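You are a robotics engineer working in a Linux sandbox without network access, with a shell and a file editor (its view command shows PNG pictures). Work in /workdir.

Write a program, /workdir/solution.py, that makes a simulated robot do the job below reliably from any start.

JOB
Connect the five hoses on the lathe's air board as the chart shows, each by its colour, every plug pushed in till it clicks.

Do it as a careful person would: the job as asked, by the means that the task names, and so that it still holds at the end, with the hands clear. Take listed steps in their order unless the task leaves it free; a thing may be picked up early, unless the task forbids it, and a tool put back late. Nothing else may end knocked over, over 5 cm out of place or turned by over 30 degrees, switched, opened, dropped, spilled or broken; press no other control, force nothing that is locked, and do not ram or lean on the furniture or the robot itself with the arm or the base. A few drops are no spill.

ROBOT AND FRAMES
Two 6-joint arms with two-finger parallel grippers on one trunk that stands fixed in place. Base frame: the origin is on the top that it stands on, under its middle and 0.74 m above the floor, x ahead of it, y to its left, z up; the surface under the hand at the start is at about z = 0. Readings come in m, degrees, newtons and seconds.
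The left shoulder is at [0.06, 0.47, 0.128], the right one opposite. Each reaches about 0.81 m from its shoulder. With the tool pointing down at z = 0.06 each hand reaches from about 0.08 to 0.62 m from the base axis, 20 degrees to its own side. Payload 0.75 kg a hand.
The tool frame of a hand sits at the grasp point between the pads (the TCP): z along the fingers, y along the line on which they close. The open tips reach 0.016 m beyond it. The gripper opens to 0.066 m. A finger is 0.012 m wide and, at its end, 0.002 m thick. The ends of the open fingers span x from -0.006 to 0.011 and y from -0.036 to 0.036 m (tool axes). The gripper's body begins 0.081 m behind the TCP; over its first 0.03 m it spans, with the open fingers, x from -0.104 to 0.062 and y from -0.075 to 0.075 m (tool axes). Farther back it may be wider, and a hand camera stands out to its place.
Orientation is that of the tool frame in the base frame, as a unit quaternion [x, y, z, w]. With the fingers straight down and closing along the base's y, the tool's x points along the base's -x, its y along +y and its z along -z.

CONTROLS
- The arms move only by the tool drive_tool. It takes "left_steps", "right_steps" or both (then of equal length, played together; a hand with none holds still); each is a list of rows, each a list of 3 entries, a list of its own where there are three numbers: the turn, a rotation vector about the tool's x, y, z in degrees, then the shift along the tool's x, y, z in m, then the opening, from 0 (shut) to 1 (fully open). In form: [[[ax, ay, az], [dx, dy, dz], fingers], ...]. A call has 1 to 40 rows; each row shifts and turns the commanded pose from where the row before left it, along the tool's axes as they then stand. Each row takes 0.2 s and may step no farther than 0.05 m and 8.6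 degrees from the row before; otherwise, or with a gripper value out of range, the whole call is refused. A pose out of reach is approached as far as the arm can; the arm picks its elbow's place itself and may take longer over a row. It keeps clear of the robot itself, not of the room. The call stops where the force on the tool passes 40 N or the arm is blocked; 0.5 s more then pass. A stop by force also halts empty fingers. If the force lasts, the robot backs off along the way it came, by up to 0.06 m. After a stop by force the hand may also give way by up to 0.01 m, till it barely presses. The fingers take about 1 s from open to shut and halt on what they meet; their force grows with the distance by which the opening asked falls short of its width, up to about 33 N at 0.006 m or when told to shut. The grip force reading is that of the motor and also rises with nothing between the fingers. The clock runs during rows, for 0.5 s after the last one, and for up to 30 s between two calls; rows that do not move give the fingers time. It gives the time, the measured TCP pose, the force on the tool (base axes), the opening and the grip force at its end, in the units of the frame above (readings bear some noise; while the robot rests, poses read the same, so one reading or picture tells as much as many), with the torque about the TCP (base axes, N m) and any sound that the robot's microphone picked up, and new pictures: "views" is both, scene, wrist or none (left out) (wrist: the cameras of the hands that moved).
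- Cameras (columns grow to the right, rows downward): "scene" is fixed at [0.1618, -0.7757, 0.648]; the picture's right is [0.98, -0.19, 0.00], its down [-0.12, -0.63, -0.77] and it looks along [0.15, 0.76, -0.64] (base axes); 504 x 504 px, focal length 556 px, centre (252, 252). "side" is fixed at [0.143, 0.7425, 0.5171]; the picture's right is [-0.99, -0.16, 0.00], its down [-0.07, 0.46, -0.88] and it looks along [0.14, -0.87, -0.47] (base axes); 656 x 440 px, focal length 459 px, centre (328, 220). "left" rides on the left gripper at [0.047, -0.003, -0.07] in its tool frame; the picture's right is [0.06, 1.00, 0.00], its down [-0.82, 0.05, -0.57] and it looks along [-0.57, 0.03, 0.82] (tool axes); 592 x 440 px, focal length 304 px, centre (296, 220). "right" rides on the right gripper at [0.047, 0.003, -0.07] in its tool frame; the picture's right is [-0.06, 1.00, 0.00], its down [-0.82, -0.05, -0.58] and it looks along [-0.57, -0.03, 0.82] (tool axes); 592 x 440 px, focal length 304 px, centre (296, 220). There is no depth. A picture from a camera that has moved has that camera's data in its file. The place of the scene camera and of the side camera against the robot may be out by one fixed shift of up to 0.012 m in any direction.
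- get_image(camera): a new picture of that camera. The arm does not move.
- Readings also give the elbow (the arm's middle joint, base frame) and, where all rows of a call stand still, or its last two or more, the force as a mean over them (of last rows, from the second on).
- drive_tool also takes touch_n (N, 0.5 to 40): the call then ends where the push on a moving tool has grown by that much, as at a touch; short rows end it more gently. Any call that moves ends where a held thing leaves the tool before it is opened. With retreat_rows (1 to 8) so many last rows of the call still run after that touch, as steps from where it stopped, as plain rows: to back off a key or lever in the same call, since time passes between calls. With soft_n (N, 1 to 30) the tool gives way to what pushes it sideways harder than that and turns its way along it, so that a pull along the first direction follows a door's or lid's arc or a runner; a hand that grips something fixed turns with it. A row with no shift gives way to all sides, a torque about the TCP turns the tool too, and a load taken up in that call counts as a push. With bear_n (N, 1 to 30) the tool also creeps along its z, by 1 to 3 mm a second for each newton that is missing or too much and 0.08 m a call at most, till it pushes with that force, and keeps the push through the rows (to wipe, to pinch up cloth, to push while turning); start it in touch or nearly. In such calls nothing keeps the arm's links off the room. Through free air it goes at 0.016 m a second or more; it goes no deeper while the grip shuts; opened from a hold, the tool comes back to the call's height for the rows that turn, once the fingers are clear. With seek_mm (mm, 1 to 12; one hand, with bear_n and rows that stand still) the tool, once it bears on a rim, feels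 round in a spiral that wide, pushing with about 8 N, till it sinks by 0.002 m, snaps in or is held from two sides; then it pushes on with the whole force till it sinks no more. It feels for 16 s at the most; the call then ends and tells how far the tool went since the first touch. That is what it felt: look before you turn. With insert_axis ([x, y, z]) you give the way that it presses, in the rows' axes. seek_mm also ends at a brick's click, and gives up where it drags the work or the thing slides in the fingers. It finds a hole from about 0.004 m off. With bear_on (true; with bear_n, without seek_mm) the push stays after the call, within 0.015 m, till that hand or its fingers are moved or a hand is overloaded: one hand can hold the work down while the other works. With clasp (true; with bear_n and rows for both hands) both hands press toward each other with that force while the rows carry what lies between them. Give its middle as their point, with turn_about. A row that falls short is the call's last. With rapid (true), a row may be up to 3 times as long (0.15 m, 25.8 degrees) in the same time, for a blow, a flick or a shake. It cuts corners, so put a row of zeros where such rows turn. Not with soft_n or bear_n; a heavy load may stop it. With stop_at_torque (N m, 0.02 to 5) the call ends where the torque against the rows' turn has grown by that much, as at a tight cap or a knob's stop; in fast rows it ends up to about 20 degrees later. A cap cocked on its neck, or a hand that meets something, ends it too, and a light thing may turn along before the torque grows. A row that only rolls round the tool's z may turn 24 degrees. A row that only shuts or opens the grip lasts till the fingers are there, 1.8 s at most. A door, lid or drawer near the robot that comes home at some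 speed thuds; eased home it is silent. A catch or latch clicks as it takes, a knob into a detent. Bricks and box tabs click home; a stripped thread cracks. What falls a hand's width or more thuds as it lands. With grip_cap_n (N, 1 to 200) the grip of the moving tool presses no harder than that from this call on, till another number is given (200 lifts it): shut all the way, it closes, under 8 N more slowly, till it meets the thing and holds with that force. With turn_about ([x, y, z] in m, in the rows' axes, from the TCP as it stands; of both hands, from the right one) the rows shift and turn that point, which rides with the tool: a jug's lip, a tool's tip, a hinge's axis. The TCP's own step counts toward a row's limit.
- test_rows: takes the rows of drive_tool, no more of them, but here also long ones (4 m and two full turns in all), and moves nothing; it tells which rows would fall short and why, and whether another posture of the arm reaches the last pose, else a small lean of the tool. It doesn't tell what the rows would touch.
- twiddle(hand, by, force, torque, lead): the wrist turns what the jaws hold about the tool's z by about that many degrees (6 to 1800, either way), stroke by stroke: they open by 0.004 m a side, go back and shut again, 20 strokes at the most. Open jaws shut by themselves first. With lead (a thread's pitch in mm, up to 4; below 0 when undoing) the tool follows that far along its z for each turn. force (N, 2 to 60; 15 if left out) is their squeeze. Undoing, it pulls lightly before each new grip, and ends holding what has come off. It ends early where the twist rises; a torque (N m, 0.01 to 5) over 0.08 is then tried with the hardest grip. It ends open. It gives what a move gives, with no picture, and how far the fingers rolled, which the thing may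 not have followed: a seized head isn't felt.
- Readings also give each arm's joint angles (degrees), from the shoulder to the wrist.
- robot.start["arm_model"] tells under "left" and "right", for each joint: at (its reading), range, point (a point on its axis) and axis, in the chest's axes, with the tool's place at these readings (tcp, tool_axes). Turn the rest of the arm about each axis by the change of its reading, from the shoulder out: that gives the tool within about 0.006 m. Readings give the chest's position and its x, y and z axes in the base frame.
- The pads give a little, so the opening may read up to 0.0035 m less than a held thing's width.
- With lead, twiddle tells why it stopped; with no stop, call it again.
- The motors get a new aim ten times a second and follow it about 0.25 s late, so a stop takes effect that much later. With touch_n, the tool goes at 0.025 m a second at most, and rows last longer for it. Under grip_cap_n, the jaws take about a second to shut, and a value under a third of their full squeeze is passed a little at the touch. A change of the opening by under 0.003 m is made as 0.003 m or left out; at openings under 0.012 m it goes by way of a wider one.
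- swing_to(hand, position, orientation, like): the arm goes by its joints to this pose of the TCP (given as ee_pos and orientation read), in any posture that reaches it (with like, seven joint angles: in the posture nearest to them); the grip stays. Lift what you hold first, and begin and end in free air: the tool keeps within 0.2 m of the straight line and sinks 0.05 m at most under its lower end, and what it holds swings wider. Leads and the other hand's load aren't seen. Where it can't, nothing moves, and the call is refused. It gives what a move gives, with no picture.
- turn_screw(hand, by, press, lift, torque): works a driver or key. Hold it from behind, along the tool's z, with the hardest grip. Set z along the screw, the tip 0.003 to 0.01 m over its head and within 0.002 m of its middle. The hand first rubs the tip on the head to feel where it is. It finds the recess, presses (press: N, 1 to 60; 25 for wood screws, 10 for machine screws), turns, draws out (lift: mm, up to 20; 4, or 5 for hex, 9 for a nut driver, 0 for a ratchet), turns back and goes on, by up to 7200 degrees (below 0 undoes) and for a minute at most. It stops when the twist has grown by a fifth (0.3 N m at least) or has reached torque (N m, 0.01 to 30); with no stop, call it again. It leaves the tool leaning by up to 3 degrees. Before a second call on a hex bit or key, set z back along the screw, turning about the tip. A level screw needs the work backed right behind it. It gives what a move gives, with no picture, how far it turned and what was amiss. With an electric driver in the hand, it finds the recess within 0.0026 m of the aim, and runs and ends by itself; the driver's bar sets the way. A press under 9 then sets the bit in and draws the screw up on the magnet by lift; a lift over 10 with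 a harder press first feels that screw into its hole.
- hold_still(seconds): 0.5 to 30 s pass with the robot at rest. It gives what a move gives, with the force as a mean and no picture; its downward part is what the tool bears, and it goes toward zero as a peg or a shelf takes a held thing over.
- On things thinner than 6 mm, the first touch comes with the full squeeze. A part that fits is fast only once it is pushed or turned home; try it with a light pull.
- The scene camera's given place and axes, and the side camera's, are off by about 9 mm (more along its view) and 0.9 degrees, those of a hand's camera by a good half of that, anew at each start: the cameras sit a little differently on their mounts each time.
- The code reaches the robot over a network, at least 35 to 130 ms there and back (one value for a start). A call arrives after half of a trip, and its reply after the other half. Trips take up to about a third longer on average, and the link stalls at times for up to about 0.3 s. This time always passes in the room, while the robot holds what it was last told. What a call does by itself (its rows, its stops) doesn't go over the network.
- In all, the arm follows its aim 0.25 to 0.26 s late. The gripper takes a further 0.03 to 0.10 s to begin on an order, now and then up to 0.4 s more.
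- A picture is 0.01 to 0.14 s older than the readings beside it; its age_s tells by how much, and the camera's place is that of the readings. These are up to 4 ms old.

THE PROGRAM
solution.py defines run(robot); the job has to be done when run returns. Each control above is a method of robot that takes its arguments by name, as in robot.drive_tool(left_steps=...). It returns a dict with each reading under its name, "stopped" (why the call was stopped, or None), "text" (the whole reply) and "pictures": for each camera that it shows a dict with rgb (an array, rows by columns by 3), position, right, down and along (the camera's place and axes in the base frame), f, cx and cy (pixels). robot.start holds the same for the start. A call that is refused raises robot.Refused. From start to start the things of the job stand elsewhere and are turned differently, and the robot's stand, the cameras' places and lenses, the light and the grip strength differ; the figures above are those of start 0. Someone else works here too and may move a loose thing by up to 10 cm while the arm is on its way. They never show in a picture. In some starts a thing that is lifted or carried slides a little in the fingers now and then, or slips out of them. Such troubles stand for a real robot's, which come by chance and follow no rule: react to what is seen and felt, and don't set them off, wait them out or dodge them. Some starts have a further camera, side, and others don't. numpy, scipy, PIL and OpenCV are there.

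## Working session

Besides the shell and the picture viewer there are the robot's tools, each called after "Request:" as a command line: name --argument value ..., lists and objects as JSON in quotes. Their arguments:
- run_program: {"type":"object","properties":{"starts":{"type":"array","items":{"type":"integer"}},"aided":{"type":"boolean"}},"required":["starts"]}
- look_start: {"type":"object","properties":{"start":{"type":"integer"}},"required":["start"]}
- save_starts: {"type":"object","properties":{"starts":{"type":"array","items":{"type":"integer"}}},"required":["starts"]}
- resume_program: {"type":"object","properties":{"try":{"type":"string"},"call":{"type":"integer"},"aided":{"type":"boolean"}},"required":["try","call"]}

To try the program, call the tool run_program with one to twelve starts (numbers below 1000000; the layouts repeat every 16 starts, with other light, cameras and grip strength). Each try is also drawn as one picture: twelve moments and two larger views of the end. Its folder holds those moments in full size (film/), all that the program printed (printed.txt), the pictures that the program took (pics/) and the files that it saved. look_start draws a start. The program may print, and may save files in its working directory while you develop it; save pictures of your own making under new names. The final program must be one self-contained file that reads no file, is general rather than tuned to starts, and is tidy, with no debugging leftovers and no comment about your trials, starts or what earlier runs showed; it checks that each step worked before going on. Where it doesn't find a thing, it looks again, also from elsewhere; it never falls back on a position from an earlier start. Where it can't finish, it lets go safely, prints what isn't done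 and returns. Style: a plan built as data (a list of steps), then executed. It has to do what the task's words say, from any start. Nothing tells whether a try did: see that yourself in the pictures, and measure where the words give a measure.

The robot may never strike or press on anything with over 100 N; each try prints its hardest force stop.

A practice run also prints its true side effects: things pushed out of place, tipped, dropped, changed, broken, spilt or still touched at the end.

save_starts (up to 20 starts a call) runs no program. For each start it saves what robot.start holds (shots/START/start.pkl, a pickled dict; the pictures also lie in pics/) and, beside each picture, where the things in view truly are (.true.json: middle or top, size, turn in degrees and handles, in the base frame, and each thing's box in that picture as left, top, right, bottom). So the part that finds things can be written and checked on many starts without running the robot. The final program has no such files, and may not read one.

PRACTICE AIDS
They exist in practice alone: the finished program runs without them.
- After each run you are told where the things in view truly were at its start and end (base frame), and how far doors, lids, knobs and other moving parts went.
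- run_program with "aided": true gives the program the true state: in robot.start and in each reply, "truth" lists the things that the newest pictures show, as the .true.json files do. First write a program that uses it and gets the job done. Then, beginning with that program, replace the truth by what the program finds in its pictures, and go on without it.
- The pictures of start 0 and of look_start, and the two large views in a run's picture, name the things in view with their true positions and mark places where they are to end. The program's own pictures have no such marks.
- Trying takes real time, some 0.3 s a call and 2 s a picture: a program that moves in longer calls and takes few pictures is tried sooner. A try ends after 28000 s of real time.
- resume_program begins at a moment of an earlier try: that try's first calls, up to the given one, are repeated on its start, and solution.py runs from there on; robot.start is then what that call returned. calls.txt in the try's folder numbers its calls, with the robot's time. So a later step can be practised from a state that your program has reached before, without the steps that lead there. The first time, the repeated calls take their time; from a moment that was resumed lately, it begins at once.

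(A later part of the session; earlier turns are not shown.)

```bash
cd /workdir && cat solution.py | sed -n 1060,1560p
```

```text
    def try_move(self, routes, **options):
        """Take arms through true poses ({arm: poses}); returns why they stopped short, if they did."""
        return self.drive.move({arm: [self.calibration.reading(arm, pose) for pose in poses]
                                for arm, poses in routes.items()}, **options)

    def move(self, routes, **options):
        """As try_move, but stopping short is a setback."""
        trouble = self.try_move(routes, **options)
        if trouble:
            raise Setback(f"the arm stopped short: {trouble}")

    def creep(self, arm, pose):
        """Go slowly to a pose at which the tool may touch something, making up for what it falls short."""
        goal = pose
        for _ in range(3):
            self.try_move({arm: [goal]}, stride=0.008, look=False, free=False)
            miss = (pose - self.tool(arm))[:3, 3]
            if abs(miss[2]) < 0.003 or arm.force[2] > 13:
                return
            goal = shifted(goal, miss)

    def view(self, arm, needed=1, shaded=False):
        """The hand camera's latest picture and the open ports in it, which also refine the calibration."""
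        self.calibration.new_picture()
        view = View(self.drive.pictures[arm.name], self.calibration.camera(arm), self.gains[arm], shaded)
        found = hexagons(view, self.board, PORT_Z * Z, (0.35, 0.02 if needed == 1 else 0.06), 0.0008)
        ports = self.calibration.take_ports(arm, view, found, needed, self.plugged)
        return view, ports

    def above(self, arm):
        """A pose straight above the tool from which it can travel."""
        tool = self.tool(arm)
        return next((pose for pose in (shifted(tool, max(0, height - tool[2, 3]) * Z)
                                       for height in np.arange(TRAVEL_HEIGHT, 0.1, -0.02))
                     if arm.margin(pose) > 0), shifted(tool, 0.05 * Z))

    def parked(self, arm):
        return make_pose([0.25, 0.42 * arm.side, 0.25], attitude(0, 0))

    def station(self, arm, x, y, z, tilt):
        """A pose to look from: y is to the arm's own side of a line between the robot and the board's middle."""
        return make_pose([x, y * arm.side + 0.6 * self.board[1, 3], z], attitude(0, tilt * DEG))

    def find_board(self):
        """Balance the cameras' colours, find the fingertips in them, and find the board."""
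        looks = []
        for station in ((0.17, 0.235, 0.22, -25), (0.17, 0.15, 0.22, -5), (0.17, 0.235, 0.22, 8)):
            self.try_move({arm: [self.station(arm, *station)] for arm in self.arms})
            looks.append({arm: (self.drive.pictures[arm.name], arm.pose) for arm in self.arms})
        for arm in self.arms:
            pictures = [look[arm][0] for look in looks]
            self.gains[arm] = bench_gain([View(picture, camera_pose(picture)) for picture in pictures])
            views = [View(picture, camera_pose(picture), self.gains[arm]) for picture in pictures]
            self.calibration.take_fingertips(arm, views)
        views = [View(picture, camera_pose(picture), self.gains[arm])
                 for look in looks[1:] for arm, (picture, _) in look.items()]

        def evidence(x):
            """How well hexagons show on a face at this distance."""
            return sum(match - 0.7 for view in views
                       for match, _ in hexagons(view, make_pose(x * X, np.eye(3)), PORT_Z * Z, (0.45, 0.06), 0.0015))

        self.calibration.state[0] = max(np.arange(0.26, 0.58, 0.02), key=evidence)
        unsure = set(self.arms)
        for y, tilt in ((0.235, 8), (0.15, 8), (0.2, 18), (0.28, 0)):
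            self.try_move({arm: [self.station(arm, self.board[0, 3] - 0.26, y, 0.2, tilt)] for arm in self.arms})
            unsure -= {arm for arm in self.arms[::-1] if self.view(arm, 4 if arm in unsure else 1)[1]}
            if not unsure and y < 0.2:
                return
        if unsure:
            raise Setback("the board was not found")

    def survey(self, thorough=False):
        """Look over the bench with both hands; a thorough survey also looks from other places each time."""
        face = self.board[0, 3]
        stations = [(face - 0.17, 0.235, 0.22, 16), (face - 0.17, 0.235, 0.25, -8), (face - 0.15, 0.235, 0.25, -34)]
        if thorough:
            inner, outer = next(self.search_lanes)
            stations += [(face - 0.15, inner, 0.2, -20), (face - 0.1, inner, 0.2, 0), (face - 0.1, outer, 0.2, 0),
                         (face - 0.1, outer, 0.22, -25)]
        views = []
        for station in stations:
            routes = {arm: [self.station(arm, *station)] for arm in self.arms}
            for arm in self.arms:
                arm.opening = MAX_GAP
                if self.tool(arm)[2, 3] < 0.18:
                    routes[arm].insert(0, self.above(arm))
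            self.try_move(routes)
            views += [self.view(arm)[0] for arm in self.arms]
        self.bench = Bench(self.board, self.plugged)
        for view in views:
            self.bench.take_in(view)

    def make_way(self, arm):
        """The route that parks the other arm."""
        idle = next(other for other in self.arms if other is not arm)
        far = np.linalg.norm((self.tool(idle) - self.parked(idle))[:3, 3]) > 0.03
        return {idle: [self.parked(idle)]} if far else {}

    def approach(self, task):
        """Come down over the plug in steps, finding it anew at each."""
        arm = task.arm
        arm.opening = 0.045
        for attempt in range(3):
            hover = hover_pose(self.bench, task)
            route = [hover] if attempt else [shifted(hover, 0.06 * Z), hover]
            self.move({arm: route, **self.make_way(arm)})
            near = Bench(self.board, self.plugged)
            near.take_in(self.view(arm)[0])
            seen = min(near.loose(task.colour), default=None,
                       key=lambda plug: np.linalg.norm(plug.tip - task.plug.tip))
            if seen is None or np.linalg.norm(seen.tip - task.plug.tip) > 0.025:
                raise Setback(f"the {task.colour} plug is no longer where it was seen")
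            moved, task.plug = np.linalg.norm(seen.tip - task.plug.tip), seen
            if moved < 0.012:
                break
        arm.opening = min(max(2 * near.room(task.plug) - 0.008, 0.02), 0.032 - 0.02 * abs(task.lean))

    def grasp(self, task):
        """Look once more from close by, go down to the bench and close the fingers on the sleeve."""
        arm = task.arm
        for _ in range(3):
            pose = grasp_pose(task.plug, task.tilt, task.lean)
            self.move({arm: [shifted(pose, 0.028 * Z)]}, stride=0.02)
            seen = refit_lying(self.view(arm, shaded=True)[0], task.plug)
            if seen.match < 0.8 * GOOD_MATCH:
                raise Setback(f"the {task.colour} plug is no longer under the hand")
            moved, task.plug = np.linalg.norm(seen.tip - task.plug.tip), seen
            if moved < 0.004:
                break
        pose = grasp_pose(task.plug, task.tilt, task.lean)
        lowest = apply(pose, gripper_points(arm.opening))[:, 2].min()
        pose = shifted(pose, min(0, lowest + 0.0005) * pose[:3, 2])
        self.move({arm: [shifted(pose, 0.012 * Z)]}, stride=0.008, look=False)
        self.creep(arm, pose)
        self.close_on_sleeve(task)

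    def close_on_sleeve(self, task):
        """Shut the fingers, once more if a stop by force has halted them, and check what they hold."""
        if self.drive.grip(task.arm, 0):
            self.drive.grip(task.arm, 0)
        if not SLEEVE_GAPS[0] < task.arm.gap < SLEEVE_GAPS[1]:
            raise Setback(f"the fingers did not close on the {task.colour} sleeve")
        task.held = as_grasped(task.colour, task.tilt)

    def set_aside(self, task):
        """Draw the plug towards the open middle of the bench and lay it down there."""
        self.secure.clear()
        plug = task.plug
        shift = np.array([self.board[0, 3] - 0.15, np.clip(plug.centre[1], -0.33, 0.3), SLEEVE_RADIUS]) - plug.centre
        there = replace(plug, centre=plug.centre + shift * min(1, 0.11 / np.linalg.norm(shift)))
        down = grasp_pose(there, task.tilt, task.lean / 2)
        route = [shifted(self.tool(task.arm), 0.015 * Z), shifted(down, 0.025 * Z), shifted(down, 0.005 * Z)]
        self.move({task.arm: route}, stride=0.015, look=False)
        self.let_go(task)

    def straddle(self, task, distance):
        """Bring the open fingers down on either side of a plug that is in a port."""
        task.arm.opening = 0.028
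        pose = self.at_port(task, distance)
        self.move({task.arm: [shifted(pose, -0.03 * pose[:3, 2])]}, stride=0.01, look=False)
        self.creep(task.arm, pose)

    def take_at_port(self, task, depth):
        """Close the fingers on the sleeve of a plug that is in a port; it droops if it is not far in."""
        droop = 14 * DEG * ramp(depth, 0.008, 0)
        task.held = as_grasped(task.colour, task.tilt + droop / 2)
        task.held.centre -= (0.003 + droop * TIP) * Z
        self.straddle(task, -max(depth, 0.003))
        self.close_on_sleeve(task)
        task.held = as_grasped(task.colour, task.tilt - droop / 2)
        task.held.centre -= 0.003 * Z

    def unplug(self, task):
        """Take a plug by its sleeve and pull it out of its port."""
        self.take_at_port(task, self.look_at_port(task))
        self.clicked.discard(task.port)
        self.drive.clicked = False
        self.feed(task.arm, self.tool(task.arm), -1, 0.009)
        self.move({task.arm: [self.at_port(task, 0.04)]}, stride=0.008, look=False)
        self.check_grip(task)
        self.plugged.discard(task.port)

    def check_grip(self, task):
        if task.arm.gap < SLEEVE_GAPS[0]:
            raise Setback(f"the {task.colour} plug has slipped out of the fingers")

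    def look_at_held(self, task):
        """Find the plug in the fingers; returns the ports that show beside it."""
        arm = task.arm
        self.check_grip(task)
        _, ports = self.view(arm)
        view = View(self.drive.pictures[arm.name], self.calibration.mount(arm), self.gains[arm], shaded=True)
        for widen in (1, 2.5):
            spread = np.array([0.003 * widen, 0.0006, 0.002 * widen, 0, 3 * DEG * widen, 1.5 * DEG])
            across = np.cross(task.held.axis, Y)
            held = fit_plug(view, task.held, spread, np.array([task.held.axis, Y, across]).T, rounds=12, count=200)
            if held.match > GOOD_MATCH:
                break
        if held.match < 0.7 * GOOD_MATCH:
            raise Setback(f"the {task.colour} plug is not seen in the fingers")
        task.held = held
        return ports

    def at_port(self, task, distance):
        """The tool pose that has the plug's tip at a distance from its port."""
        return port_pose(self.board, task.port, task.held, task.port_lean, distance)

    def look_pose(self, task):
        """Before the port, so that the camera sees it between the fingers."""
        pose = self.at_port(task, LOOK_DISTANCE)
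        return shifted(pose, pose[:3, 1] * 0.6 * self.calibration.mount(task.arm)[1, 3])

    def lift(self, task):
        """Lift the plug and draw it clear of the board."""
        self.secure.clear()
        self.move({task.arm: lifting_route(self.board, self.tool(task.arm))}, stride=0.03, look=False)
        self.check_grip(task)

    def hang(self, task):
        """Hold the plug high till the hose hangs still, so that it will lie straight behind it."""
        self.move({task.arm: [hanging_pose(self.board, task.port, task.tilt, task.lay_yaw)]}, stride=0.025, look=False)
        self.drive.wait(2)
        self.check_grip(task)

    def carry(self, task):
        """Bring the plug before its port."""
        self.move({task.arm: [arrival_pose(self.board, task)]}, stride=0.03)
        self.look_at_held(task)

    def align(self, task):
        """Look at plug and port together until a further look changes nothing."""
        arm = task.arm
        for _ in range(5):
            if arm.margin(self.at_port(task, -SEAT_DEPTH)) < 0 or np.abs(task.held.centre - HELD_AT).max() > 0.014:
                raise Setback(f"the {task.colour} plug sits badly in the fingers")
            self.move({arm: [self.look_pose(task)]}, stride=0.015)
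            ports = self.look_at_held(task)
            off = np.linalg.norm(apply(self.look_pose(task), task.held.tip) - apply(self.tool(arm), task.held.tip))
            if task.port in ports and off < 0.003:
                return
        if task.port not in ports:
            raise Setback(f"port {task.port} cannot be seen")

    def tip_offset(self, task):
        """The held plug's tip, from the port, in the board's axes."""
        tip = apply(self.calibration.tool_in_picture(task.arm), task.held.tip)
        return apply(np.linalg.inv(self.board), tip) - PORT_POINTS[task.port]

    def insert(self, task):
        """Push the plug into its port, and see that it is in there if no click was heard."""
        self.drive.clicked = False
        for _ in range(3):
            self.align(task)
            if not self.enter(task):
                continue
            if self.drive.clicked:
                return
            self.drive.relax(task.arm, look=True)
            self.look_at_held(task)
            if self.tip_offset(task)[0] > 0.003:
                return
            self.draw_back(task.arm)
        raise Setback(f"the {task.colour} plug does not enter port {task.port}")

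    def enter(self, task):
        """Feed the plug into its port; returns whether it got past the rim.

        Where it meets the rim, it is drawn back and tried a little to one side. A picture tells least
        about distances along the line of sight, and the touch on the rim makes up for that.
        """
        arm = task.arm
        at_face = self.at_port(task, 0) @ np.linalg.inv(nudge(self.calibration.state[self.calibration.PICTURE]))
        sight = self.calibration.port(task.port) - self.calibration.camera(arm)[:3, 3]
        aside = np.zeros(3)
        for offset in AIM_OFFSETS:
            for distance in (0.014, 0.008):
                self.try_move({arm: [shifted(at_face, aside - distance * X)]}, stride=0.008, look=False)
            if self.feed(arm, shifted(at_face, aside), 1, SEAT_DEPTH + 0.004, held=True):
                return True
            touch = (self.tool(arm) - at_face)[0, 3] - RIM
            aside = sight / sight[0] * np.clip(touch, -0.004, 0.004) + offset
            self.draw_back(arm)
        return False

    def draw_back(self, arm):
        """Back off from a port, far enough for the joints to take up their play when coming again."""
        tool = self.tool(arm)
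        route = [shifted(tool, -0.015 * X), shifted(tool, -0.04 * X + 0.012 * Z)]
        self.try_move({arm: route}, stride=0.01, look=False, free=False)

    def feed(self, arm, line, way, end, held=False):
        """Feed the tool along the ports' axis through the pose `line`, inwards (1) or outwards (-1), up to `end`.

        Whatever the tool lags behind is turned into a straight push, which grows till a plug clicks.
        A plug that is `held` is left to the hole to guide. Returns False if it was stopped at the rim.
        """
        way = way * self.board[:3, 0]
        fed, steer, relief = (self.tool(arm) - line)[:3, 3] @ way, np.zeros(3), np.zeros(3)
        while not self.drive.clicked:
            off = (self.tool(arm) - line)[:3, 3]
            gone = off @ way
            force = max(0, fed - gone) * FEED_STIFFNESS
            if held and gone < 0.002 and force > GENTLE:
                return False
            if gone > end or force > FIRM or np.linalg.norm(arm.force) > FORCE_LIMIT:
                break
            if not held or gone < -0.0025:
                steer = np.clip(steer - 0.6 * (off - gone * way), -0.004, 0.004)
            if force > 12:
                relief += 0.3 * (arm.force - (arm.force @ way) * way)
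            pose = self.calibration.reading(arm, shifted(line, (min(fed, gone) + FEED) * way + steer))
            fed += FEED
            if self.drive.push(arm, pose, way, force * way + relief):
                break
        self.drive.relax(arm)
        return True

    def release(self, task):
        """Open the fingers and draw them off the plug."""
        self.drive.grip(task.arm, 0.028)
        tool = self.tool(task.arm)
        self.move({task.arm: [shifted(tool, -0.03 * tool[:3, 2])]}, stride=0.015, look=False)

    def look_at_port(self, task):
        """See from above how deep a port's plug is in it, from further places if it does not show well."""
        arm, port = task.arm, PORT_POINTS[task.port]
        arm.opening = MAX_GAP
        if self.make_way(arm):
            self.try_move(self.make_way(arm), look=False)
        self.plugged.add(task.port)
        for back, tilt in ((0.04, 8), (0.06, 18), (0.03, 3)):
            pose = self.board @ make_pose(port + [-back, 0, 0.06], attitude(0, tilt * DEG, task.port_lean))
            self.try_move({arm: [pose]}, stride=0.025)
            view, _ = self.view(arm, shaded=True)
            if any(match > OPEN_MATCH for match, _ in hexagons(view, self.board, port, (0.004, 0.004), 0.0004)):
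                break
            depth, match = seated_plug(view, self.board, task.port, task.colour)
            if match > 0.8 * GOOD_MATCH:
                return depth
        else:
            if task.port in self.clicked:
                raise Setback(f"the plug in port {task.port} cannot be seen")
        self.plugged.discard(task.port)
        self.clicked.discard(task.port)
        raise Setback(f"port {task.port} is empty")

    def make_sure(self, task):
        """Check that a plug is home, and press it there if not.

        It counts as home if it was heard to click and is still seen to be in,
        or if it is seen to be right in and two more presses have changed nothing.
        """
        presses = [self.press_shoulder, self.press_sleeve] * 2
        for count in range(len(presses) + 1):
            if self.drive.clicked:
                self.clicked.add(task.port)
                self.drive.clicked = False
            depth = self.look_at_port(task)
            if depth > HOME_DEPTHS[0] and task.port in self.clicked or depth > HOME_DEPTHS[1] and count >= 2:
                self.secure.add(task.port)
                return
            if count == len(presses) or depth < 0.004:
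                break
            presses[count](task, depth)
            self.release(task)
        raise Setback(f"the plug in port {task.port} does not go home")

    def press_sleeve(self, task, depth):
        """Take a new hold on the sleeve and push."""
        self.take_at_port(task, depth)
        self.feed(task.arm, self.tool(task.arm), 1, SEAT_DEPTH + 0.004 - depth)

    def press_shoulder(self, task, depth):
        """Close the fingers loosely behind the sleeve, their edges upright, and push on its shoulder."""
        task.held = as_grasped(task.colour, 15 * DEG)
        task.held.centre += 0.019 * task.held.axis - 0.004 * Z
        self.straddle(task, 0.004 - depth)
        self.drive.grip(task.arm, 0.0095)
        self.feed(task.arm, self.at_port(task, -depth), 1, SEAT_DEPTH + 0.005 - depth)

    def let_go(self, task):
        self.free_hand(task.arm)

    def free_hand(self, arm):
        """Lay down whatever a hand holds, unless that is in a port, and lift the hand clear."""
        tool = self.tool(arm)
        x, _, z = apply(np.linalg.inv(self.board), tool[:3, 3])
        if arm.opening == 0 and arm.gap > 0.003 and z > 0.035 and (x < -0.04 or z > 0.08):
            over = shifted(tool, min(0, -0.15 - x) * X)
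            self.try_move({arm: [over, shifted(over, (0.024 - z) * Z)]}, stride=0.02, look=False, free=False)
        self.drive.grip(arm, max(arm.opening, 0.028))
        tool = self.tool(arm)
        self.try_move({arm: [shifted(tool, max(0.02, 0.1 - tool[2, 3]) * Z)]}, stride=0.02, look=False, free=False)

    def withdraw(self):
        """Take both hands, empty, up and out of the way."""
        for arm in self.arms:
            if arm.opening == 0:
                self.free_hand(arm)
        self.try_move({arm: [self.above(arm), self.parked(arm)] for arm in self.arms}, look=False, free=False)

    def can_do(self, task):
        """Whether the robot finds a task's poses within its reach."""
        return task.plug is None or self.drive.reaches(
            task.arm, [self.calibration.reading(task.arm, pose) for pose in outline(self.bench, task)])

    def next_task(self):
        """The best thing to do next with the hoses as they lie; None if no plug can be taken."""
        for thorough in (False, True):
            self.survey(thorough)
            tasks = ranked_tasks(self.bench, self.arms, self.plugged, self.history)
            task = next(filter(self.can_do, tasks[:80]), None)
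            if task and task.plug:
                break
        if task:
            self.history.append(task)
        return task

    def task_at(self, port):
        """A task on the plug that is in a port, for the arm that serves it best."""
        return cheapest(port_task(self.board, arm, port) for arm in self.arms)


# ---------------------------------------------------------------- the plan

TAKE = [Job.approach, Job.grasp]
PLUG_IN = [Job.carry, Job.insert, Job.release, Job.make_sure]
PLANS = {
    "first end": TAKE + [Job.lift, Job.hang] + PLUG_IN,
    "second end": TAKE + [Job.lift] + PLUG_IN,
    "shift": TAKE + [Job.set_aside],
    "lay anew": [Job.unplug, Job.lift, Job.hang] + PLUG_IN,
    "plug anew": [Job.unplug] + PLUG_IN,
    "inspect": [Job.make_sure],
}
AT_THE_PORT = (Job.unplug, Job.insert, Job.release)  # steps after whose failure a port's state is unknown
MAX_ROUNDS = 36


def plan_for(task):
    """The name of the plan that does a task."""
    if task.plug is None:
        return "lay anew"
    return "shift" if task.only_shift else "second end" if task.lay_yaw is None else "first end"


def failing_step(job, task, steps):
    """Do steps one after the other, up to the first that fails."""
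    for step in steps:
        try:
            step(job, task)
        except Setback as setback:
            print(f"Setback at port {task.port}: {setback}.")
            return step
    return None


def carry_out(job, task, plan):
    """Do a plan; after a setback, let go and see what state the port is in."""
    failed = failing_step(job, task, PLANS[plan])
    if failed:
        failing_step(job, task, [Job.let_go, Job.look_at_port] if failed in AT_THE_PORT else [Job.let_go])


def settle(job, port):
    """See to it that the plug in a port is home, plugging it anew if pressing does not help."""
    for plan in ("inspect", "plug anew"):
        if port in job.plugged - job.secure:
            carry_out(job, job.task_at(port), plan)


def connect_all(job):
    """Do the best task there is, again and again; when none is left, inspect every port once more."""
    fruitless = 0
    for _ in range(MAX_ROUNDS):
        task = job.next_task() if len(job.plugged) < len(PORT_Y) else None
        if task:
            carry_out(job, task, plan_for(task))
            settle(job, task.port)
            continue
        for port in PORT_Y:
            settle(job, port)
        fruitless += 1
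        if len(job.secure) == len(PORT_Y) or fruitless > 3:
            return


def run(robot):
    job = Job(robot)
    try:
        job.find_board()
        connect_all(job)
    except Exception as reason:  # whatever it is, the hands still have to let go and withdraw
        print(f"Stopped: {reason}.")
    job.withdraw()
    for colour, ports in CHART.items():
        if not job.secure.issuperset(ports):
            print(f"Not done: the {colour} hose from {ports[0]} to {ports[1]}.")
```

Request:
run_program --starts '[17609]'

```text
start 17609: the program ran to its end; ended at 652 s after 439 calls; force stops 0; side effects: none; picture: runs/032_start17609/film.png
truly, at the start (base frame, m): blue hose middle [0.22, 0.229, 0.004]; blue hose plug middle [0.267, 0.393, 0.007], turned -143.0 degrees; blue hose plug middle [0.173, 0.064, 0.007], turned -130.0 degrees; yellow hose middle [0.306, 0.183, 0.004]; yellow hose plug middle [0.367, 0.343, 0.007], turned -143.0 degrees; yellow hose plug middle [0.244, 0.024, 0.007], turned -142.0 degrees; white hose middle [0.312, -0.072, 0.005]; white hose plug middle [0.354, 0.093, 0.008], turned -4.0 degrees; white hose plug middle [0.278, -0.24, 0.008], turned 160.0 degrees; red hose middle [0.19, -0.271, 0.004]; red hose plug middle [0.195, -0.1, 0.007], turned -130.0 degrees; red hose plug middle [0.185, -0.442, 0.007], turned -120.0 degrees; green hose middle [0.248, -0.223, 0.004]; green hose plug middle [0.256, -0.052, 0.007], turned -131.0 degrees; green hose plug middle [0.241, -0.394, 0.007], turned -123.0 degrees; hose chart middle [0.594, -0.06, 0.193], turned -90.0 degrees
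truly, at the end (base frame, m): blue hose middle [0.283, 0.156, 0.039]; blue hose plug middle [0.369, 0.075, 0.046], turned -47.0 degrees; blue hose plug middle [0.369, 0.23, 0.046], turned -43.0 degrees; yellow hose middle [0.281, 0.092, 0.035]; yellow hose plug middle [0.369, 0.15, 0.046], turned -110.0 degrees; yellow hose plug middle [0.369, 0.025, 0.046], turned -69.0 degrees; white hose middle [0.278, -0.063, 0.042]; white hose plug middle [0.37, -0.025, 0.046], turned -84.0 degrees; white hose plug middle [0.369, -0.095, 0.046], turned -91.0 degrees; red hose middle [0.281, -0.21, 0.039]; red hose plug middle [0.369, -0.28, 0.046], turned -103.0 degrees; red hose plug middle [0.37, -0.145, 0.046], turned -81.0 degrees; green hose middle [0.284, -0.27, 0.036]; green hose plug middle [0.369, -0.195, 0.046], turned 108.0 degrees; green hose plug middle [0.369, -0.35, 0.046], turned -9.0 degrees; run capacitor middle [0.4, -0.735, 0.044], turned -90.0 degrees
```

Request:
run_program --starts '[320000,331205,342413,353615,364802,376009,387201,398403,409604,420806,432007,443208]'

```text
start 320000: the program ran to its end; ended at 608 s after 391 calls; force stops 0; side effects: none; picture: runs/033_start320000/film.png
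truly, at the start (base frame, m): blue hose middle [0.181, 0.119, 0.004]; blue hose plug middle [0.181, 0.29, 0.007], turned -127.0 degrees; blue hose plug middle [0.181, -0.052, 0.007], turned -114.0 degrees; yellow hose middle [0.293, 0.143, 0.004]; yellow hose plug middle [0.313, 0.312, 0.007], turned -128.0 degrees; yellow hose plug middle [0.273, -0.027, 0.007], turned -132.0 degrees; white hose middle [0.345, -0.07, 0.004]; white hose plug middle [0.306, 0.096, 0.007], turned -110.0 degrees; white hose plug middle [0.385, -0.237, 0.007], turned -108.0 degrees; red hose middle [0.179, -0.213, 0.004]; red hose plug middle [0.139, -0.047, 0.007], turned -115.0 degrees; red hose plug middle [0.219, -0.38, 0.007], turned -105.0 degrees; green hose middle [0.263, -0.239, 0.004]; green hose plug middle [0.233, -0.07, 0.007], turned -114.0 degrees; green hose plug middle [0.292, -0.407, 0.007], turned -112.0 degrees; hose chart middle [0.644, -0.06, 0.193], turned -90.0 degrees
truly, at the end (base frame, m): blue hose middle [0.333, 0.156, 0.038]; blue hose plug middle [0.419, 0.075, 0.046], turned 128.0 degrees; blue hose plug middle [0.419, 0.23, 0.046], turned 54.0 degrees; yellow hose middle [0.331, 0.092, 0.034]; yellow hose plug middle [0.419, 0.15, 0.046], turned 117.0 degrees; yellow hose plug middle [0.419, 0.025, 0.046], turned 62.0 degrees; white hose middle [0.329, -0.057, 0.036]; white hose plug middle [0.42, -0.025, 0.046], turned -91.0 degrees; white hose plug middle [0.419, -0.095, 0.046], turned -89.0 degrees; red hose middle [0.049, -0.265, 0.004]; red hose plug middle [0.167, -0.389, 0.008], turned 43.0 degrees; green hose middle [0.334, -0.27, 0.037]; green hose plug middle [0.419, -0.195, 0.046], turned 115.0 degrees; green hose plug middle [0.419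, -0.35, 0.046], turned 26.0 degrees; black filter knob middle [0.1, 0.71, 0.159], turned -90.0 degrees; red sealing washer middle [0.1, 0.71, 0.144], turned -90.0 degrees
Not done: the red hose from A to CLOSE.

start 331205: the program ran to its end; ended at 674 s after 446 calls; force stops 0; side effects: none; picture: runs/033_start331205/film.png
truly, at the start (base frame, m): blue hose middle [0.126, 0.055, 0.005]; blue hose plug middle [0.188, -0.104, 0.008], turned -163.0 degrees; yellow hose middle [0.328, 0.215, 0.004]; yellow hose plug middle [0.373, 0.38, 0.007], turned -135.0 degrees; yellow hose plug middle [0.282, 0.051, 0.007], turned -139.0 degrees; white hose middle [0.375, 0.032, 0.004]; white hose plug middle [0.348, 0.201, 0.007], turned -124.0 degrees; white hose plug middle [0.399, -0.137, 0.007], turned -124.0 degrees; red hose middle [0.167, -0.173, 0.004]; red hose plug middle [0.188, -0.004, 0.007], turned -128.0 degrees; red hose plug middle [0.145, -0.343, 0.007], turned -123.0 degrees; green hose middle [0.313, -0.187, 0.004]; green hose plug middle [0.362, -0.023, 0.007], turned -141.0 degrees; green hose plug middle [0.265, -0.351, 0.007], turned -134.0 degrees; hose chart middle [0.644, -0.06, 0.193], turned -90.0 degrees
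truly, at the end (base frame, m): blue hose middle [0.334, 0.152, 0.041]; blue hose plug middle [0.42, 0.075, 0.046], turned 89.0 degrees; blue hose plug middle [0.419, 0.23, 0.046], turned 91.0 degrees; yellow hose middle [0.331, 0.092, 0.036]; yellow hose plug middle [0.42, 0.15, 0.046], turned 111.0 degrees; yellow hose plug middle [0.42, 0.025, 0.046], turned 52.0 degrees; white hose middle [0.329, -0.057, 0.035]; white hose plug middle [0.42, -0.025, 0.046], turned -91.0 degrees; white hose plug middle [0.419, -0.095, 0.046], turned -88.0 degrees; red hose middle [0.332, -0.21, 0.039]; red hose plug middle [0.419, -0.28, 0.046], turned 93.0 degrees; red hose plug middle [0.42, -0.145, 0.046], turned 110.0 degrees; green hose middle [0.334, -0.27, 0.036]; green hose plug middle [0.419, -0.195, 0.046], turned 103.0 degrees; green hose plug middle [0.419, -0.35, 0.046], turned 71.0 degrees; black filter knob middle [0.1, 0.71, 0.159], turned -90.0 degrees

start 342413: the program ran to its end; ended at 699 s after 463 calls; force stops 0; side effects: none; picture: runs/033_start342413/film.png
truly, at the start (base frame, m): blue hose middle [0.368, 0.216, 0.007]; blue hose plug middle [0.337, 0.384, 0.008], turned -172.0 degrees; blue hose plug middle [0.397, 0.048, 0.007], turned 12.0 degrees; yellow hose middle [0.231, 0.126, 0.004]; yellow hose plug middle [0.289, 0.287, 0.007], turned -141.0 degrees; yellow hose plug middle [0.173, -0.035, 0.007], turned -145.0 degrees; white hose middle [0.362, 0.019, 0.004]; white hose plug middle [0.385, 0.188, 0.007], turned -123.0 degrees; white hose plug middle [0.341, -0.151, 0.007], turned -125.0 degrees; red hose middle [0.23, -0.209, 0.004]; red hose plug middle [0.253, -0.039, 0.007], turned -137.0 degrees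; red hose plug middle [0.207, -0.378, 0.007], turned -127.0 degrees; green hose middle [0.396, -0.225, 0.004]; green hose plug middle [0.39, -0.054, 0.007], turned -122.0 degrees; green hose plug middle [0.403, -0.396, 0.007], turned -119.0 degrees; hose chart middle [0.637, -0.053, 0.193], turned -90.0 degrees
truly, at the end (base frame, m): blue hose middle [0.334, 0.149, 0.039]; blue hose plug middle [0.42, 0.23, 0.046], turned 86.0 degrees; blue hose plug middle [0.419, 0.075, 0.046], turned 93.0 degrees; yellow hose middle [0.33, 0.092, 0.04]; yellow hose plug middle [0.42, 0.025, 0.046], turned 114.0 degrees; yellow hose plug middle [0.419, 0.15, 0.046], turned -80.0 degrees; white hose middle [0.328, -0.056, 0.035]; white hose plug middle [0.42, -0.025, 0.046], turned -149.0 degrees; white hose plug middle [0.419, -0.095, 0.046], turned -25.0 degrees; red hose middle [0.332, -0.21, 0.035]; red hose plug middle [0.419, -0.145, 0.046], turned 103.0 degrees; red hose plug middle [0.419, -0.28, 0.046], turned -25.0 degrees; green hose middle [0.333, -0.27, 0.038]; green hose plug middle [0.419, -0.195, 0.046], turned 119.0 degrees; green hose plug middle [0.419, -0.35, 0.046], turned -65.0 degrees; black filter knob middle [0.1, 0.71, 0.159], turned -90.0 degrees

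start 353615: the program ran to its end; ended at 644 s after 437 calls; force stops 0; side effects: none; picture: runs/033_start353615/film.png
truly, at the start (base frame, m): blue hose middle [0.155, 0.07, 0.004]; blue hose plug middle [0.175, 0.24, 0.007], turned -134.0 degrees; blue hose plug middle [0.134, -0.1, 0.007], turned -121.0 degrees; yellow hose middle [0.204, 0.122, 0.004]; yellow hose plug middle [0.214, 0.293, 0.007], turned -124.0 degrees; yellow hose plug middle [0.195, -0.049, 0.007], turned -128.0 degrees; white hose middle [0.36, 0.003, 0.004]; white hose plug middle [0.335, 0.172, 0.007], turned -128.0 degrees; white hose plug middle [0.387, -0.166, 0.007], turned -120.0 degrees; red hose middle [0.359, -0.155, 0.006]; red hose plug middle [0.393, 0.012, 0.008], turned 72.0 degrees; red hose plug middle [0.343, -0.325, 0.007], turned -99.0 degrees; green hose middle [0.307, -0.241, 0.004]; green hose plug middle [0.289, -0.071, 0.007], turned -116.0 degrees; green hose plug middle [0.325, -0.411, 0.007], turned -114.0 degrees; hose chart middle [0.644, -0.06, 0.193], turned -90.0 degrees
truly, at the end (base frame, m): blue hose middle [0.334, 0.155, 0.035]; blue hose plug middle [0.42, 0.075, 0.046], turned -132.0 degrees; blue hose plug middle [0.419, 0.23, 0.046], turned 43.0 degrees; yellow hose middle [0.33, 0.092, 0.038]; yellow hose plug middle [0.419, 0.025, 0.046], turned -105.0 degrees; yellow hose plug middle [0.419, 0.15, 0.046], turned -57.0 degrees; white hose middle [0.328, -0.057, 0.035]; white hose plug middle [0.419, -0.095, 0.046], turned -91.0 degrees; white hose plug middle [0.419, -0.025, 0.046], turned -75.0 degrees; red hose middle [0.332, -0.21, 0.036]; red hose plug middle [0.42, -0.145, 0.046], turned 90.0 degrees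; red hose plug middle [0.419, -0.28, 0.046], turned -34.0 degrees; green hose middle [0.334, -0.27, 0.039]; green hose plug middle [0.419, -0.195, 0.046], turned 103.0 degrees; green hose plug middle [0.419, -0.35, 0.046], turned -45.0 degrees; run capacitor middle [0.45, -0.735, 0.044], turned -90.0 degrees

start 364802: the program ran to its end; ended at 677 s after 444 calls; force stops 0; side effects: none; picture: runs/033_start364802/film.png
truly, at the start (base frame, m): blue hose middle [0.063, 0.131, 0.004]; blue hose plug middle [0.045, 0.301, 0.007], turned -121.0 degrees; blue hose plug middle [0.081, -0.039, 0.007], turned -108.0 degrees; yellow hose middle [0.239, 0.151, 0.004]; yellow hose plug middle [0.228, 0.321, 0.007], turned -116.0 degrees; yellow hose plug middle [0.251, -0.02, 0.007], turned -120.0 degrees; white hose middle [0.272, -0.077, 0.004]; white hose plug middle [0.289, 0.093, 0.007], turned -134.0 degrees; white hose plug middle [0.254, -0.247, 0.007], turned -132.0 degrees; red hose middle [0.198, -0.186, 0.004]; red hose plug middle [0.201, -0.016, 0.007], turned -132.0 degrees; red hose plug middle [0.203, -0.357, 0.007], turned -161.0 degrees; green hose middle [0.204, -0.279, 0.007]; green hose plug middle [0.245, -0.114, 0.008], turned 68.0 degrees; green hose plug middle [0.185, -0.449, 0.007], turned -116.0 degrees; g clamp middle [0.55, 0.4, 0.013], turned -105.0 degrees
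truly, at the end (base frame, m): blue hose middle [0.234, 0.156, 0.037]; blue hose plug middle [0.32, 0.23, 0.046], turned -97.0 degrees; blue hose plug middle [0.319, 0.075, 0.046], turned -85.0 degrees; yellow hose middle [0.232, 0.092, 0.034]; yellow hose plug middle [0.319, 0.15, 0.046], turned 147.0 degrees; yellow hose plug middle [0.319, 0.025, 0.046], turned -6.0 degrees; white hose middle [0.228, -0.057, 0.039]; white hose plug middle [0.32, -0.095, 0.046], turned -88.0 degrees; white hose plug middle [0.319, -0.025, 0.046], turned -93.0 degrees; red hose middle [0.232, -0.209, 0.037]; red hose plug middle [0.319, -0.28, 0.046], turned 115.0 degrees; red hose plug middle [0.32, -0.145, 0.046], turned -108.0 degrees; green hose middle [0.233, -0.275, 0.044]; green hose plug middle [0.319, -0.35, 0.046], turned -89.0 degrees; green hose plug middle [0.319, -0.195, 0.046], turned -88.0 degrees; g clamp middle [0.55, 0.4, 0.013], turned -105.0 degrees

start 376009: the program ran to its end; ended at 705 s after 461 calls; force stops 0; side effects: none; picture: runs/033_start376009/film.png
truly, at the start (base frame, m): blue hose middle [0.22, 0.229, 0.004]; blue hose plug middle [0.267, 0.393, 0.007], turned -143.0 degrees; blue hose plug middle [0.173, 0.064, 0.007], turned -130.0 degrees; yellow hose middle [0.306, 0.183, 0.004]; yellow hose plug middle [0.367, 0.343, 0.007], turned -143.0 degrees; yellow hose plug middle [0.244, 0.024, 0.007], turned -142.0 degrees; white hose middle [0.312, -0.072, 0.005]; white hose plug middle [0.354, 0.093, 0.008], turned -4.0 degrees; white hose plug middle [0.278, -0.24, 0.008], turned 160.0 degrees; red hose middle [0.19, -0.271, 0.004]; red hose plug middle [0.195, -0.1, 0.007], turned -130.0 degrees; red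 hose plug middle [0.185, -0.442, 0.007], turned -120.0 degrees; green hose middle [0.248, -0.223, 0.004]; green hose plug middle [0.256, -0.052, 0.007], turned -131.0 degrees; green hose plug middle [0.241, -0.394, 0.007], turned -123.0 degrees; g clamp middle [0.6, 0.4, 0.013], turned -105.0 degrees
truly, at the end (base frame, m): blue hose middle [0.284, 0.156, 0.035]; blue hose plug middle [0.369, 0.075, 0.046], turned 126.0 degrees; blue hose plug middle [0.369, 0.23, 0.046], turned 10.0 degrees; yellow hose middle [0.281, 0.092, 0.039]; yellow hose plug middle [0.37, 0.15, 0.046], turned 144.0 degrees; yellow hose plug middle [0.369, 0.025, 0.046], turned -118.0 degrees; white hose middle [0.278, -0.063, 0.043]; white hose plug middle [0.369, -0.025, 0.046], turned -88.0 degrees; white hose plug middle [0.37, -0.095, 0.046], turned -89.0 degrees; red hose middle [0.282, -0.21, 0.038]; red hose plug middle [0.369, -0.28, 0.046], turned 137.0 degrees; red hose plug middle [0.369, -0.145, 0.046], turned -86.0 degrees; green hose middle [0.284, -0.269, 0.035]; green hose plug middle [0.37, -0.195, 0.046], turned 95.0 degrees; green hose plug middle [0.369, -0.35, 0.046], turned -21.0 degrees; black filter knob middle [0.05, 0.71, 0.159], turned -90.0 degrees
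Setback at port TEST: the yellow plug is no longer where it was seen.

start 387201: the program ran to its end; ended at 664 s after 452 calls; force stops 0; side effects: none; picture: runs/033_start387201/film.png
truly, at the start (base frame, m): blue hose middle [0.194, 0.101, 0.004]; blue hose plug middle [0.213, 0.271, 0.007], turned -125.0 degrees; blue hose plug middle [0.167, -0.068, 0.007], turned -126.0 degrees; yellow hose middle [0.233, 0.165, 0.006]; yellow hose plug middle [0.285, 0.328, 0.007], turned -131.0 degrees; yellow hose plug middle [0.157, 0.013, 0.008], turned 61.0 degrees; white hose middle [0.35, -0.12, 0.012]; white hose plug middle [0.392, 0.042, 0.008], turned 175.0 degrees; white hose plug middle [0.254, -0.256, 0.008], turned -43.0 degrees; red hose middle [0.308, -0.189, 0.004]; red hose plug middle [0.31, -0.018, 0.007], turned -130.0 degrees; red hose plug middle [0.306, -0.36, 0.007], turned -120.0 degrees; green hose middle [0.343, -0.307, 0.005]; green hose plug middle [0.352, -0.136, 0.007], turned 177.0 degrees; green hose plug middle [0.329, -0.477, 0.007], turned -6.0 degrees; hose chart middle [0.644, -0.06, 0.193], turned -90.0 degrees
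truly, at the end (base frame, m): blue hose middle [0.334, 0.157, 0.036]; blue hose plug middle [0.42, 0.23, 0.046], turned -174.0 degrees; blue hose plug middle [0.419, 0.075, 0.046], turned -59.0 degrees; yellow hose middle [0.33, 0.085, 0.044]; yellow hose plug middle [0.42, 0.15, 0.046], turned -91.0 degrees; yellow hose plug middle [0.419, 0.025, 0.046], turned -90.0 degrees; white hose middle [0.328, -0.057, 0.038]; white hose plug middle [0.419, -0.025, 0.046], turned 90.0 degrees; white hose plug middle [0.419, -0.095, 0.046], turned 91.0 degrees; red hose middle [0.332, -0.21, 0.038]; red hose plug middle [0.419, -0.28, 0.046], turned 97.0 degrees; red hose plug middle [0.42, -0.145, 0.046], turned 79.0 degrees; green hose middle [0.335, -0.27, 0.036]; green hose plug middle [0.42, -0.195, 0.046], turned 99.0 degrees; green hose plug middle [0.42, -0.35, 0.046], turned 74.0 degrees; black filter knob middle [0.1, 0.71, 0.159], turned -90.0 degrees

start 398403: the program ran to its end; ended at 668 s after 440 calls; force stops 0; side effects: none; picture: runs/033_start398403/film.png
truly, at the start (base frame, m): blue hose middle [0.201, 0.141, 0.004]; blue hose plug middle [0.238, 0.308, 0.007], turned -140.0 degrees; blue hose plug middle [0.162, -0.026, 0.007], turned -127.0 degrees; yellow hose middle [0.371, 0.041, 0.004]; yellow hose plug middle [0.379, 0.212, 0.007], turned -123.0 degrees; yellow hose plug middle [0.364, -0.13, 0.007], turned -127.0 degrees; white hose middle [0.315, -0.05, 0.004]; white hose plug middle [0.327, 0.121, 0.007], turned -128.0 degrees; white hose plug middle [0.302, -0.22, 0.007], turned -126.0 degrees; red hose middle [0.227, -0.269, 0.004]; red hose plug middle [0.234, -0.098, 0.007], turned -131.0 degrees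; red hose plug middle [0.22, -0.44, 0.007], turned -121.0 degrees; green hose middle [0.306, -0.319, 0.004]; green hose plug middle [0.274, -0.151, 0.007], turned -113.0 degrees; green hose plug middle [0.337, -0.487, 0.007], turned -111.0 degrees; hose chart middle [0.644, -0.06, 0.193], turned -90.0 degrees
truly, at the end (base frame, m): blue hose middle [0.333, 0.157, 0.039]; blue hose plug middle [0.419, 0.076, 0.046], turned -173.0 degrees; blue hose plug middle [0.419, 0.23, 0.046], turned -62.0 degrees; yellow hose middle [0.332, 0.091, 0.035]; yellow hose plug middle [0.42, 0.15, 0.046], turned -93.0 degrees; yellow hose plug middle [0.42, 0.025, 0.046], turned -88.0 degrees; white hose middle [0.328, -0.057, 0.035]; white hose plug middle [0.419, -0.025, 0.046], turned -103.0 degrees; white hose plug middle [0.419, -0.095, 0.046], turned -60.0 degrees; red hose middle [0.332, -0.21, 0.039]; red hose plug middle [0.419, -0.28, 0.046], turned -104.0 degrees; red hose plug middle [0.42, -0.145, 0.046], turned -112.0 degrees; green hose middle [0.334, -0.27, 0.036]; green hose plug middle [0.42, -0.35, 0.046], turned -101.0 degrees; green hose plug middle [0.419, -0.195, 0.046], turned -73.0 degrees; black filter knob middle [0.1, 0.71, 0.159], turned -90.0 degrees

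start 409604: the program ran to its end; ended at 675 s after 467 calls; force stops 0; side effects: none; picture: runs/033_start409604/film.png
truly, at the start (base frame, m): blue hose middle [0.354, 0.082, 0.004]; blue hose plug middle [0.339, 0.253, 0.007], turned -129.0 degrees; blue hose plug middle [0.369, -0.088, 0.007], turned -120.0 degrees; yellow hose middle [0.19, 0.034, 0.004]; yellow hose plug middle [0.194, 0.205, 0.007], turned -126.0 degrees; yellow hose plug middle [0.188, -0.137, 0.007], turned -119.0 degrees; white hose middle [0.381, -0.081, 0.004]; white hose plug middle [0.367, 0.089, 0.007], turned -118.0 degrees; white hose plug middle [0.394, -0.252, 0.007], turned -116.0 degrees; red hose middle [0.24, -0.208, 0.004]; red hose plug middle [0.274, -0.041, 0.007], turned -151.0 degrees; red hose plug middle [0.224, -0.378, 0.007], turned -103.0 degrees; green hose middle [0.313, -0.222, 0.004]; green hose plug middle [0.302, -0.051, 0.007], turned -119.0 degrees; green hose plug middle [0.324, -0.393, 0.007], turned -117.0 degrees; hose chart middle [0.643, -0.056, 0.193], turned -90.0 degrees
truly, at the end (base frame, m): blue hose middle [0.334, 0.156, 0.036]; blue hose plug middle [0.419, 0.23, 0.046], turned 139.0 degrees; blue hose plug middle [0.419, 0.075, 0.046], turned 84.0 degrees; yellow hose middle [0.331, 0.092, 0.039]; yellow hose plug middle [0.419, 0.025, 0.046], turned -87.0 degrees; yellow hose plug middle [0.42, 0.15, 0.046], turned -79.0 degrees; white hose middle [0.328, -0.057, 0.037]; white hose plug middle [0.419, -0.096, 0.046], turned -89.0 degrees; white hose plug middle [0.42, -0.025, 0.046], turned -92.0 degrees; red hose middle [0.332, -0.21, 0.039]; red hose plug middle [0.419, -0.145, 0.046], turned 88.0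 degrees; red hose plug middle [0.42, -0.28, 0.046], turned 95.0 degrees; green hose middle [0.334, -0.27, 0.036]; green hose plug middle [0.42, -0.195, 0.046], turned 97.0 degrees; green hose plug middle [0.419, -0.35, 0.046], turned 73.0 degrees; run capacitor middle [0.45, -0.735, 0.044], turned -90.0 degrees

start 420806: the program ran to its end; ended at 773 s after 510 calls; force stops 0; side effects: none; picture: runs/033_start420806/film.png
truly, at the start (base frame, m): blue hose middle [0.173, 0.044, 0.006]; blue hose plug middle [0.185, 0.215, 0.008], turned 175.0 degrees; blue hose plug middle [0.158, -0.126, 0.008], turned -4.0 degrees; yellow hose middle [0.3, 0.14, 0.004]; yellow hose plug middle [0.33, 0.308, 0.007], turned -131.0 degrees; yellow hose plug middle [0.271, -0.028, 0.007], turned -135.0 degrees; white hose middle [0.353, -0.06, 0.004]; white hose plug middle [0.318, 0.108, 0.007], turned -112.0 degrees; white hose plug middle [0.388, -0.227, 0.007], turned -110.0 degrees; red hose middle [0.167, -0.171, 0.004]; red hose plug middle [0.118, -0.008, 0.007], turned -125.0 degrees; red hose plug middle [0.236, -0.327, 0.007], turned -86.0 degrees; green hose middle [0.177, -0.161, 0.007]; green hose plug middle [0.204, 0.008, 0.007], turned 170.0 degrees; green hose plug middle [0.139, -0.327, 0.007], turned -13.0 degrees; hose chart middle [0.64, -0.05, 0.193], turned -89.0 degrees
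truly, at the end (base frame, m): blue hose middle [0.333, 0.153, 0.041]; blue hose plug middle [0.42, 0.23, 0.046], turned 89.0 degrees; blue hose plug middle [0.419, 0.075, 0.046], turned 90.0 degrees; yellow hose middle [0.331, 0.092, 0.037]; yellow hose plug middle [0.419, 0.15, 0.046], turned -152.0 degrees; yellow hose plug middle [0.42, 0.025, 0.046], turned -7.0 degrees; white hose middle [0.328, -0.057, 0.037]; white hose plug middle [0.42, -0.095, 0.046], turned -91.0 degrees; white hose plug middle [0.419, -0.025, 0.046], turned -93.0 degrees; red hose middle [0.332, -0.21, 0.036]; red hose plug middle [0.419, -0.28, 0.046], turned -101.0 degrees; red hose plug middle [0.42, -0.145, 0.046], turned -95.0 degrees; green hose middle [0.333, -0.27, 0.039]; green hose plug middle [0.419, -0.35, 0.046], turned -92.0 degrees; green hose plug middle [0.419, -0.195, 0.046], turned -90.0 degrees; black filter knob middle [0.1, 0.71, 0.159], turned -90.0 degrees

start 432007: the program ran to its end; ended at 671 s after 434 calls; force stops 0; side effects: none; picture: runs/033_start432007/film.png
truly, at the start (base frame, m): blue hose middle [0.373, 0.241, 0.007]; blue hose plug middle [0.317, 0.402, 0.007], turned 24.0 degrees; blue hose plug middle [0.41, 0.074, 0.007], turned -175.0 degrees; yellow hose middle [0.339, 0.225, 0.004]; yellow hose plug middle [0.401, 0.384, 0.007], turned -153.0 degrees; yellow hose plug middle [0.281, 0.064, 0.007], turned -138.0 degrees; white hose middle [0.33, -0.175, 0.004]; white hose plug middle [0.31, -0.005, 0.007], turned -117.0 degrees; white hose plug middle [0.349, -0.345, 0.007], turned -115.0 degrees; red hose middle [0.364, -0.276, 0.004]; red hose plug middle [0.371, -0.105, 0.007], turned -131.0 degrees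; red hose plug middle [0.358, -0.447, 0.007], turned -121.0 degrees; green hose middle [0.285, -0.268, 0.004]; green hose plug middle [0.303, -0.098, 0.007], turned -130.0 degrees; green hose plug middle [0.267, -0.438, 0.007], turned -128.0 degrees; hose chart middle [0.641, -0.071, 0.193], turned -89.0 degrees
truly, at the end (base frame, m): blue hose middle [0.334, 0.153, 0.037]; blue hose plug middle [0.419, 0.23, 0.046], turned -90.0 degrees; blue hose plug middle [0.419, 0.075, 0.046], turned -90.0 degrees; yellow hose middle [0.331, 0.093, 0.039]; yellow hose plug middle [0.418, 0.151, 0.046], turned 110.0 degrees; yellow hose plug middle [0.42, 0.025, 0.046], turned 82.0 degrees; white hose middle [0.328, -0.057, 0.036]; white hose plug middle [0.419, -0.095, 0.046], turned -104.0 degrees; white hose plug middle [0.419, -0.025, 0.046], turned -65.0 degrees; red hose middle [0.332, -0.209, 0.035]; red hose plug middle [0.419, -0.145, 0.046], turned 102.0 degrees; red hose plug middle [0.42, -0.28, 0.046], turned -47.0 degrees; green hose middle [0.334, -0.27, 0.038]; green hose plug middle [0.42, -0.195, 0.046], turned 103.0 degrees; green hose plug middle [0.419, -0.35, 0.046], turned 46.0 degrees; black filter knob middle [0.1, 0.71, 0.159], turned -90.0 degrees

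start 443208: the program ran to its end; ended at 648 s after 437 calls; force stops 0; side effects: none; picture: runs/033_start443208/film.png
truly, at the start (base frame, m): blue hose middle [0.209, 0.19, 0.004]; blue hose plug middle [0.19, 0.36, 0.007], turned -121.0 degrees; blue hose plug middle [0.227, 0.02, 0.007], turned -108.0 degrees; yellow hose middle [0.34, 0.162, 0.004]; yellow hose plug middle [0.39, 0.325, 0.007], turned -137.0 degrees; yellow hose plug middle [0.29, -0.002, 0.007], turned -141.0 degrees; white hose middle [0.329, -0.074, 0.004]; white hose plug middle [0.347, 0.095, 0.007], turned 175.0 degrees; white hose plug middle [0.294, -0.241, 0.009], turned -13.0 degrees; red hose middle [0.23, -0.225, 0.004]; red hose plug middle [0.207, -0.055, 0.007], turned -121.0 degrees; red hose plug middle [0.252, -0.394, 0.007], turned -111.0 degrees; green hose middle [0.365, -0.285, 0.005]; green hose plug middle [0.29, -0.132, 0.008], turned 138.0 degrees; green hose plug middle [0.424, -0.445, 0.007], turned -34.0 degrees; hose chart middle [0.644, -0.06, 0.193], turned -90.0 degrees
truly, at the end (base frame, m): blue hose middle [0.334, 0.156, 0.039]; blue hose plug middle [0.419, 0.075, 0.046], turned 100.0 degrees; blue hose plug middle [0.419, 0.23, 0.046], turned 81.0 degrees; yellow hose middle [0.331, 0.091, 0.035]; yellow hose plug middle [0.419, 0.15, 0.046], turned -93.0 degrees; yellow hose plug middle [0.419, 0.025, 0.046], turned -89.0 degrees; white hose middle [0.327, -0.058, 0.04]; white hose plug middle [0.419, -0.025, 0.046], turned 89.0 degrees; white hose plug middle [0.419, -0.095, 0.046], turned 91.0 degrees; red hose middle [0.332, -0.21, 0.039]; red hose plug middle [0.42, -0.145, 0.046], turned -61.0 degrees; red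 hose plug middle [0.42, -0.28, 0.046], turned -43.0 degrees; green hose middle [0.334, -0.269, 0.036]; green hose plug middle [0.419, -0.35, 0.046], turned -97.0 degrees; green hose plug middle [0.42, -0.195, 0.046], turned -87.0 degrees; run capacitor middle [0.45, -0.735, 0.044], turned -90.0 degrees
```

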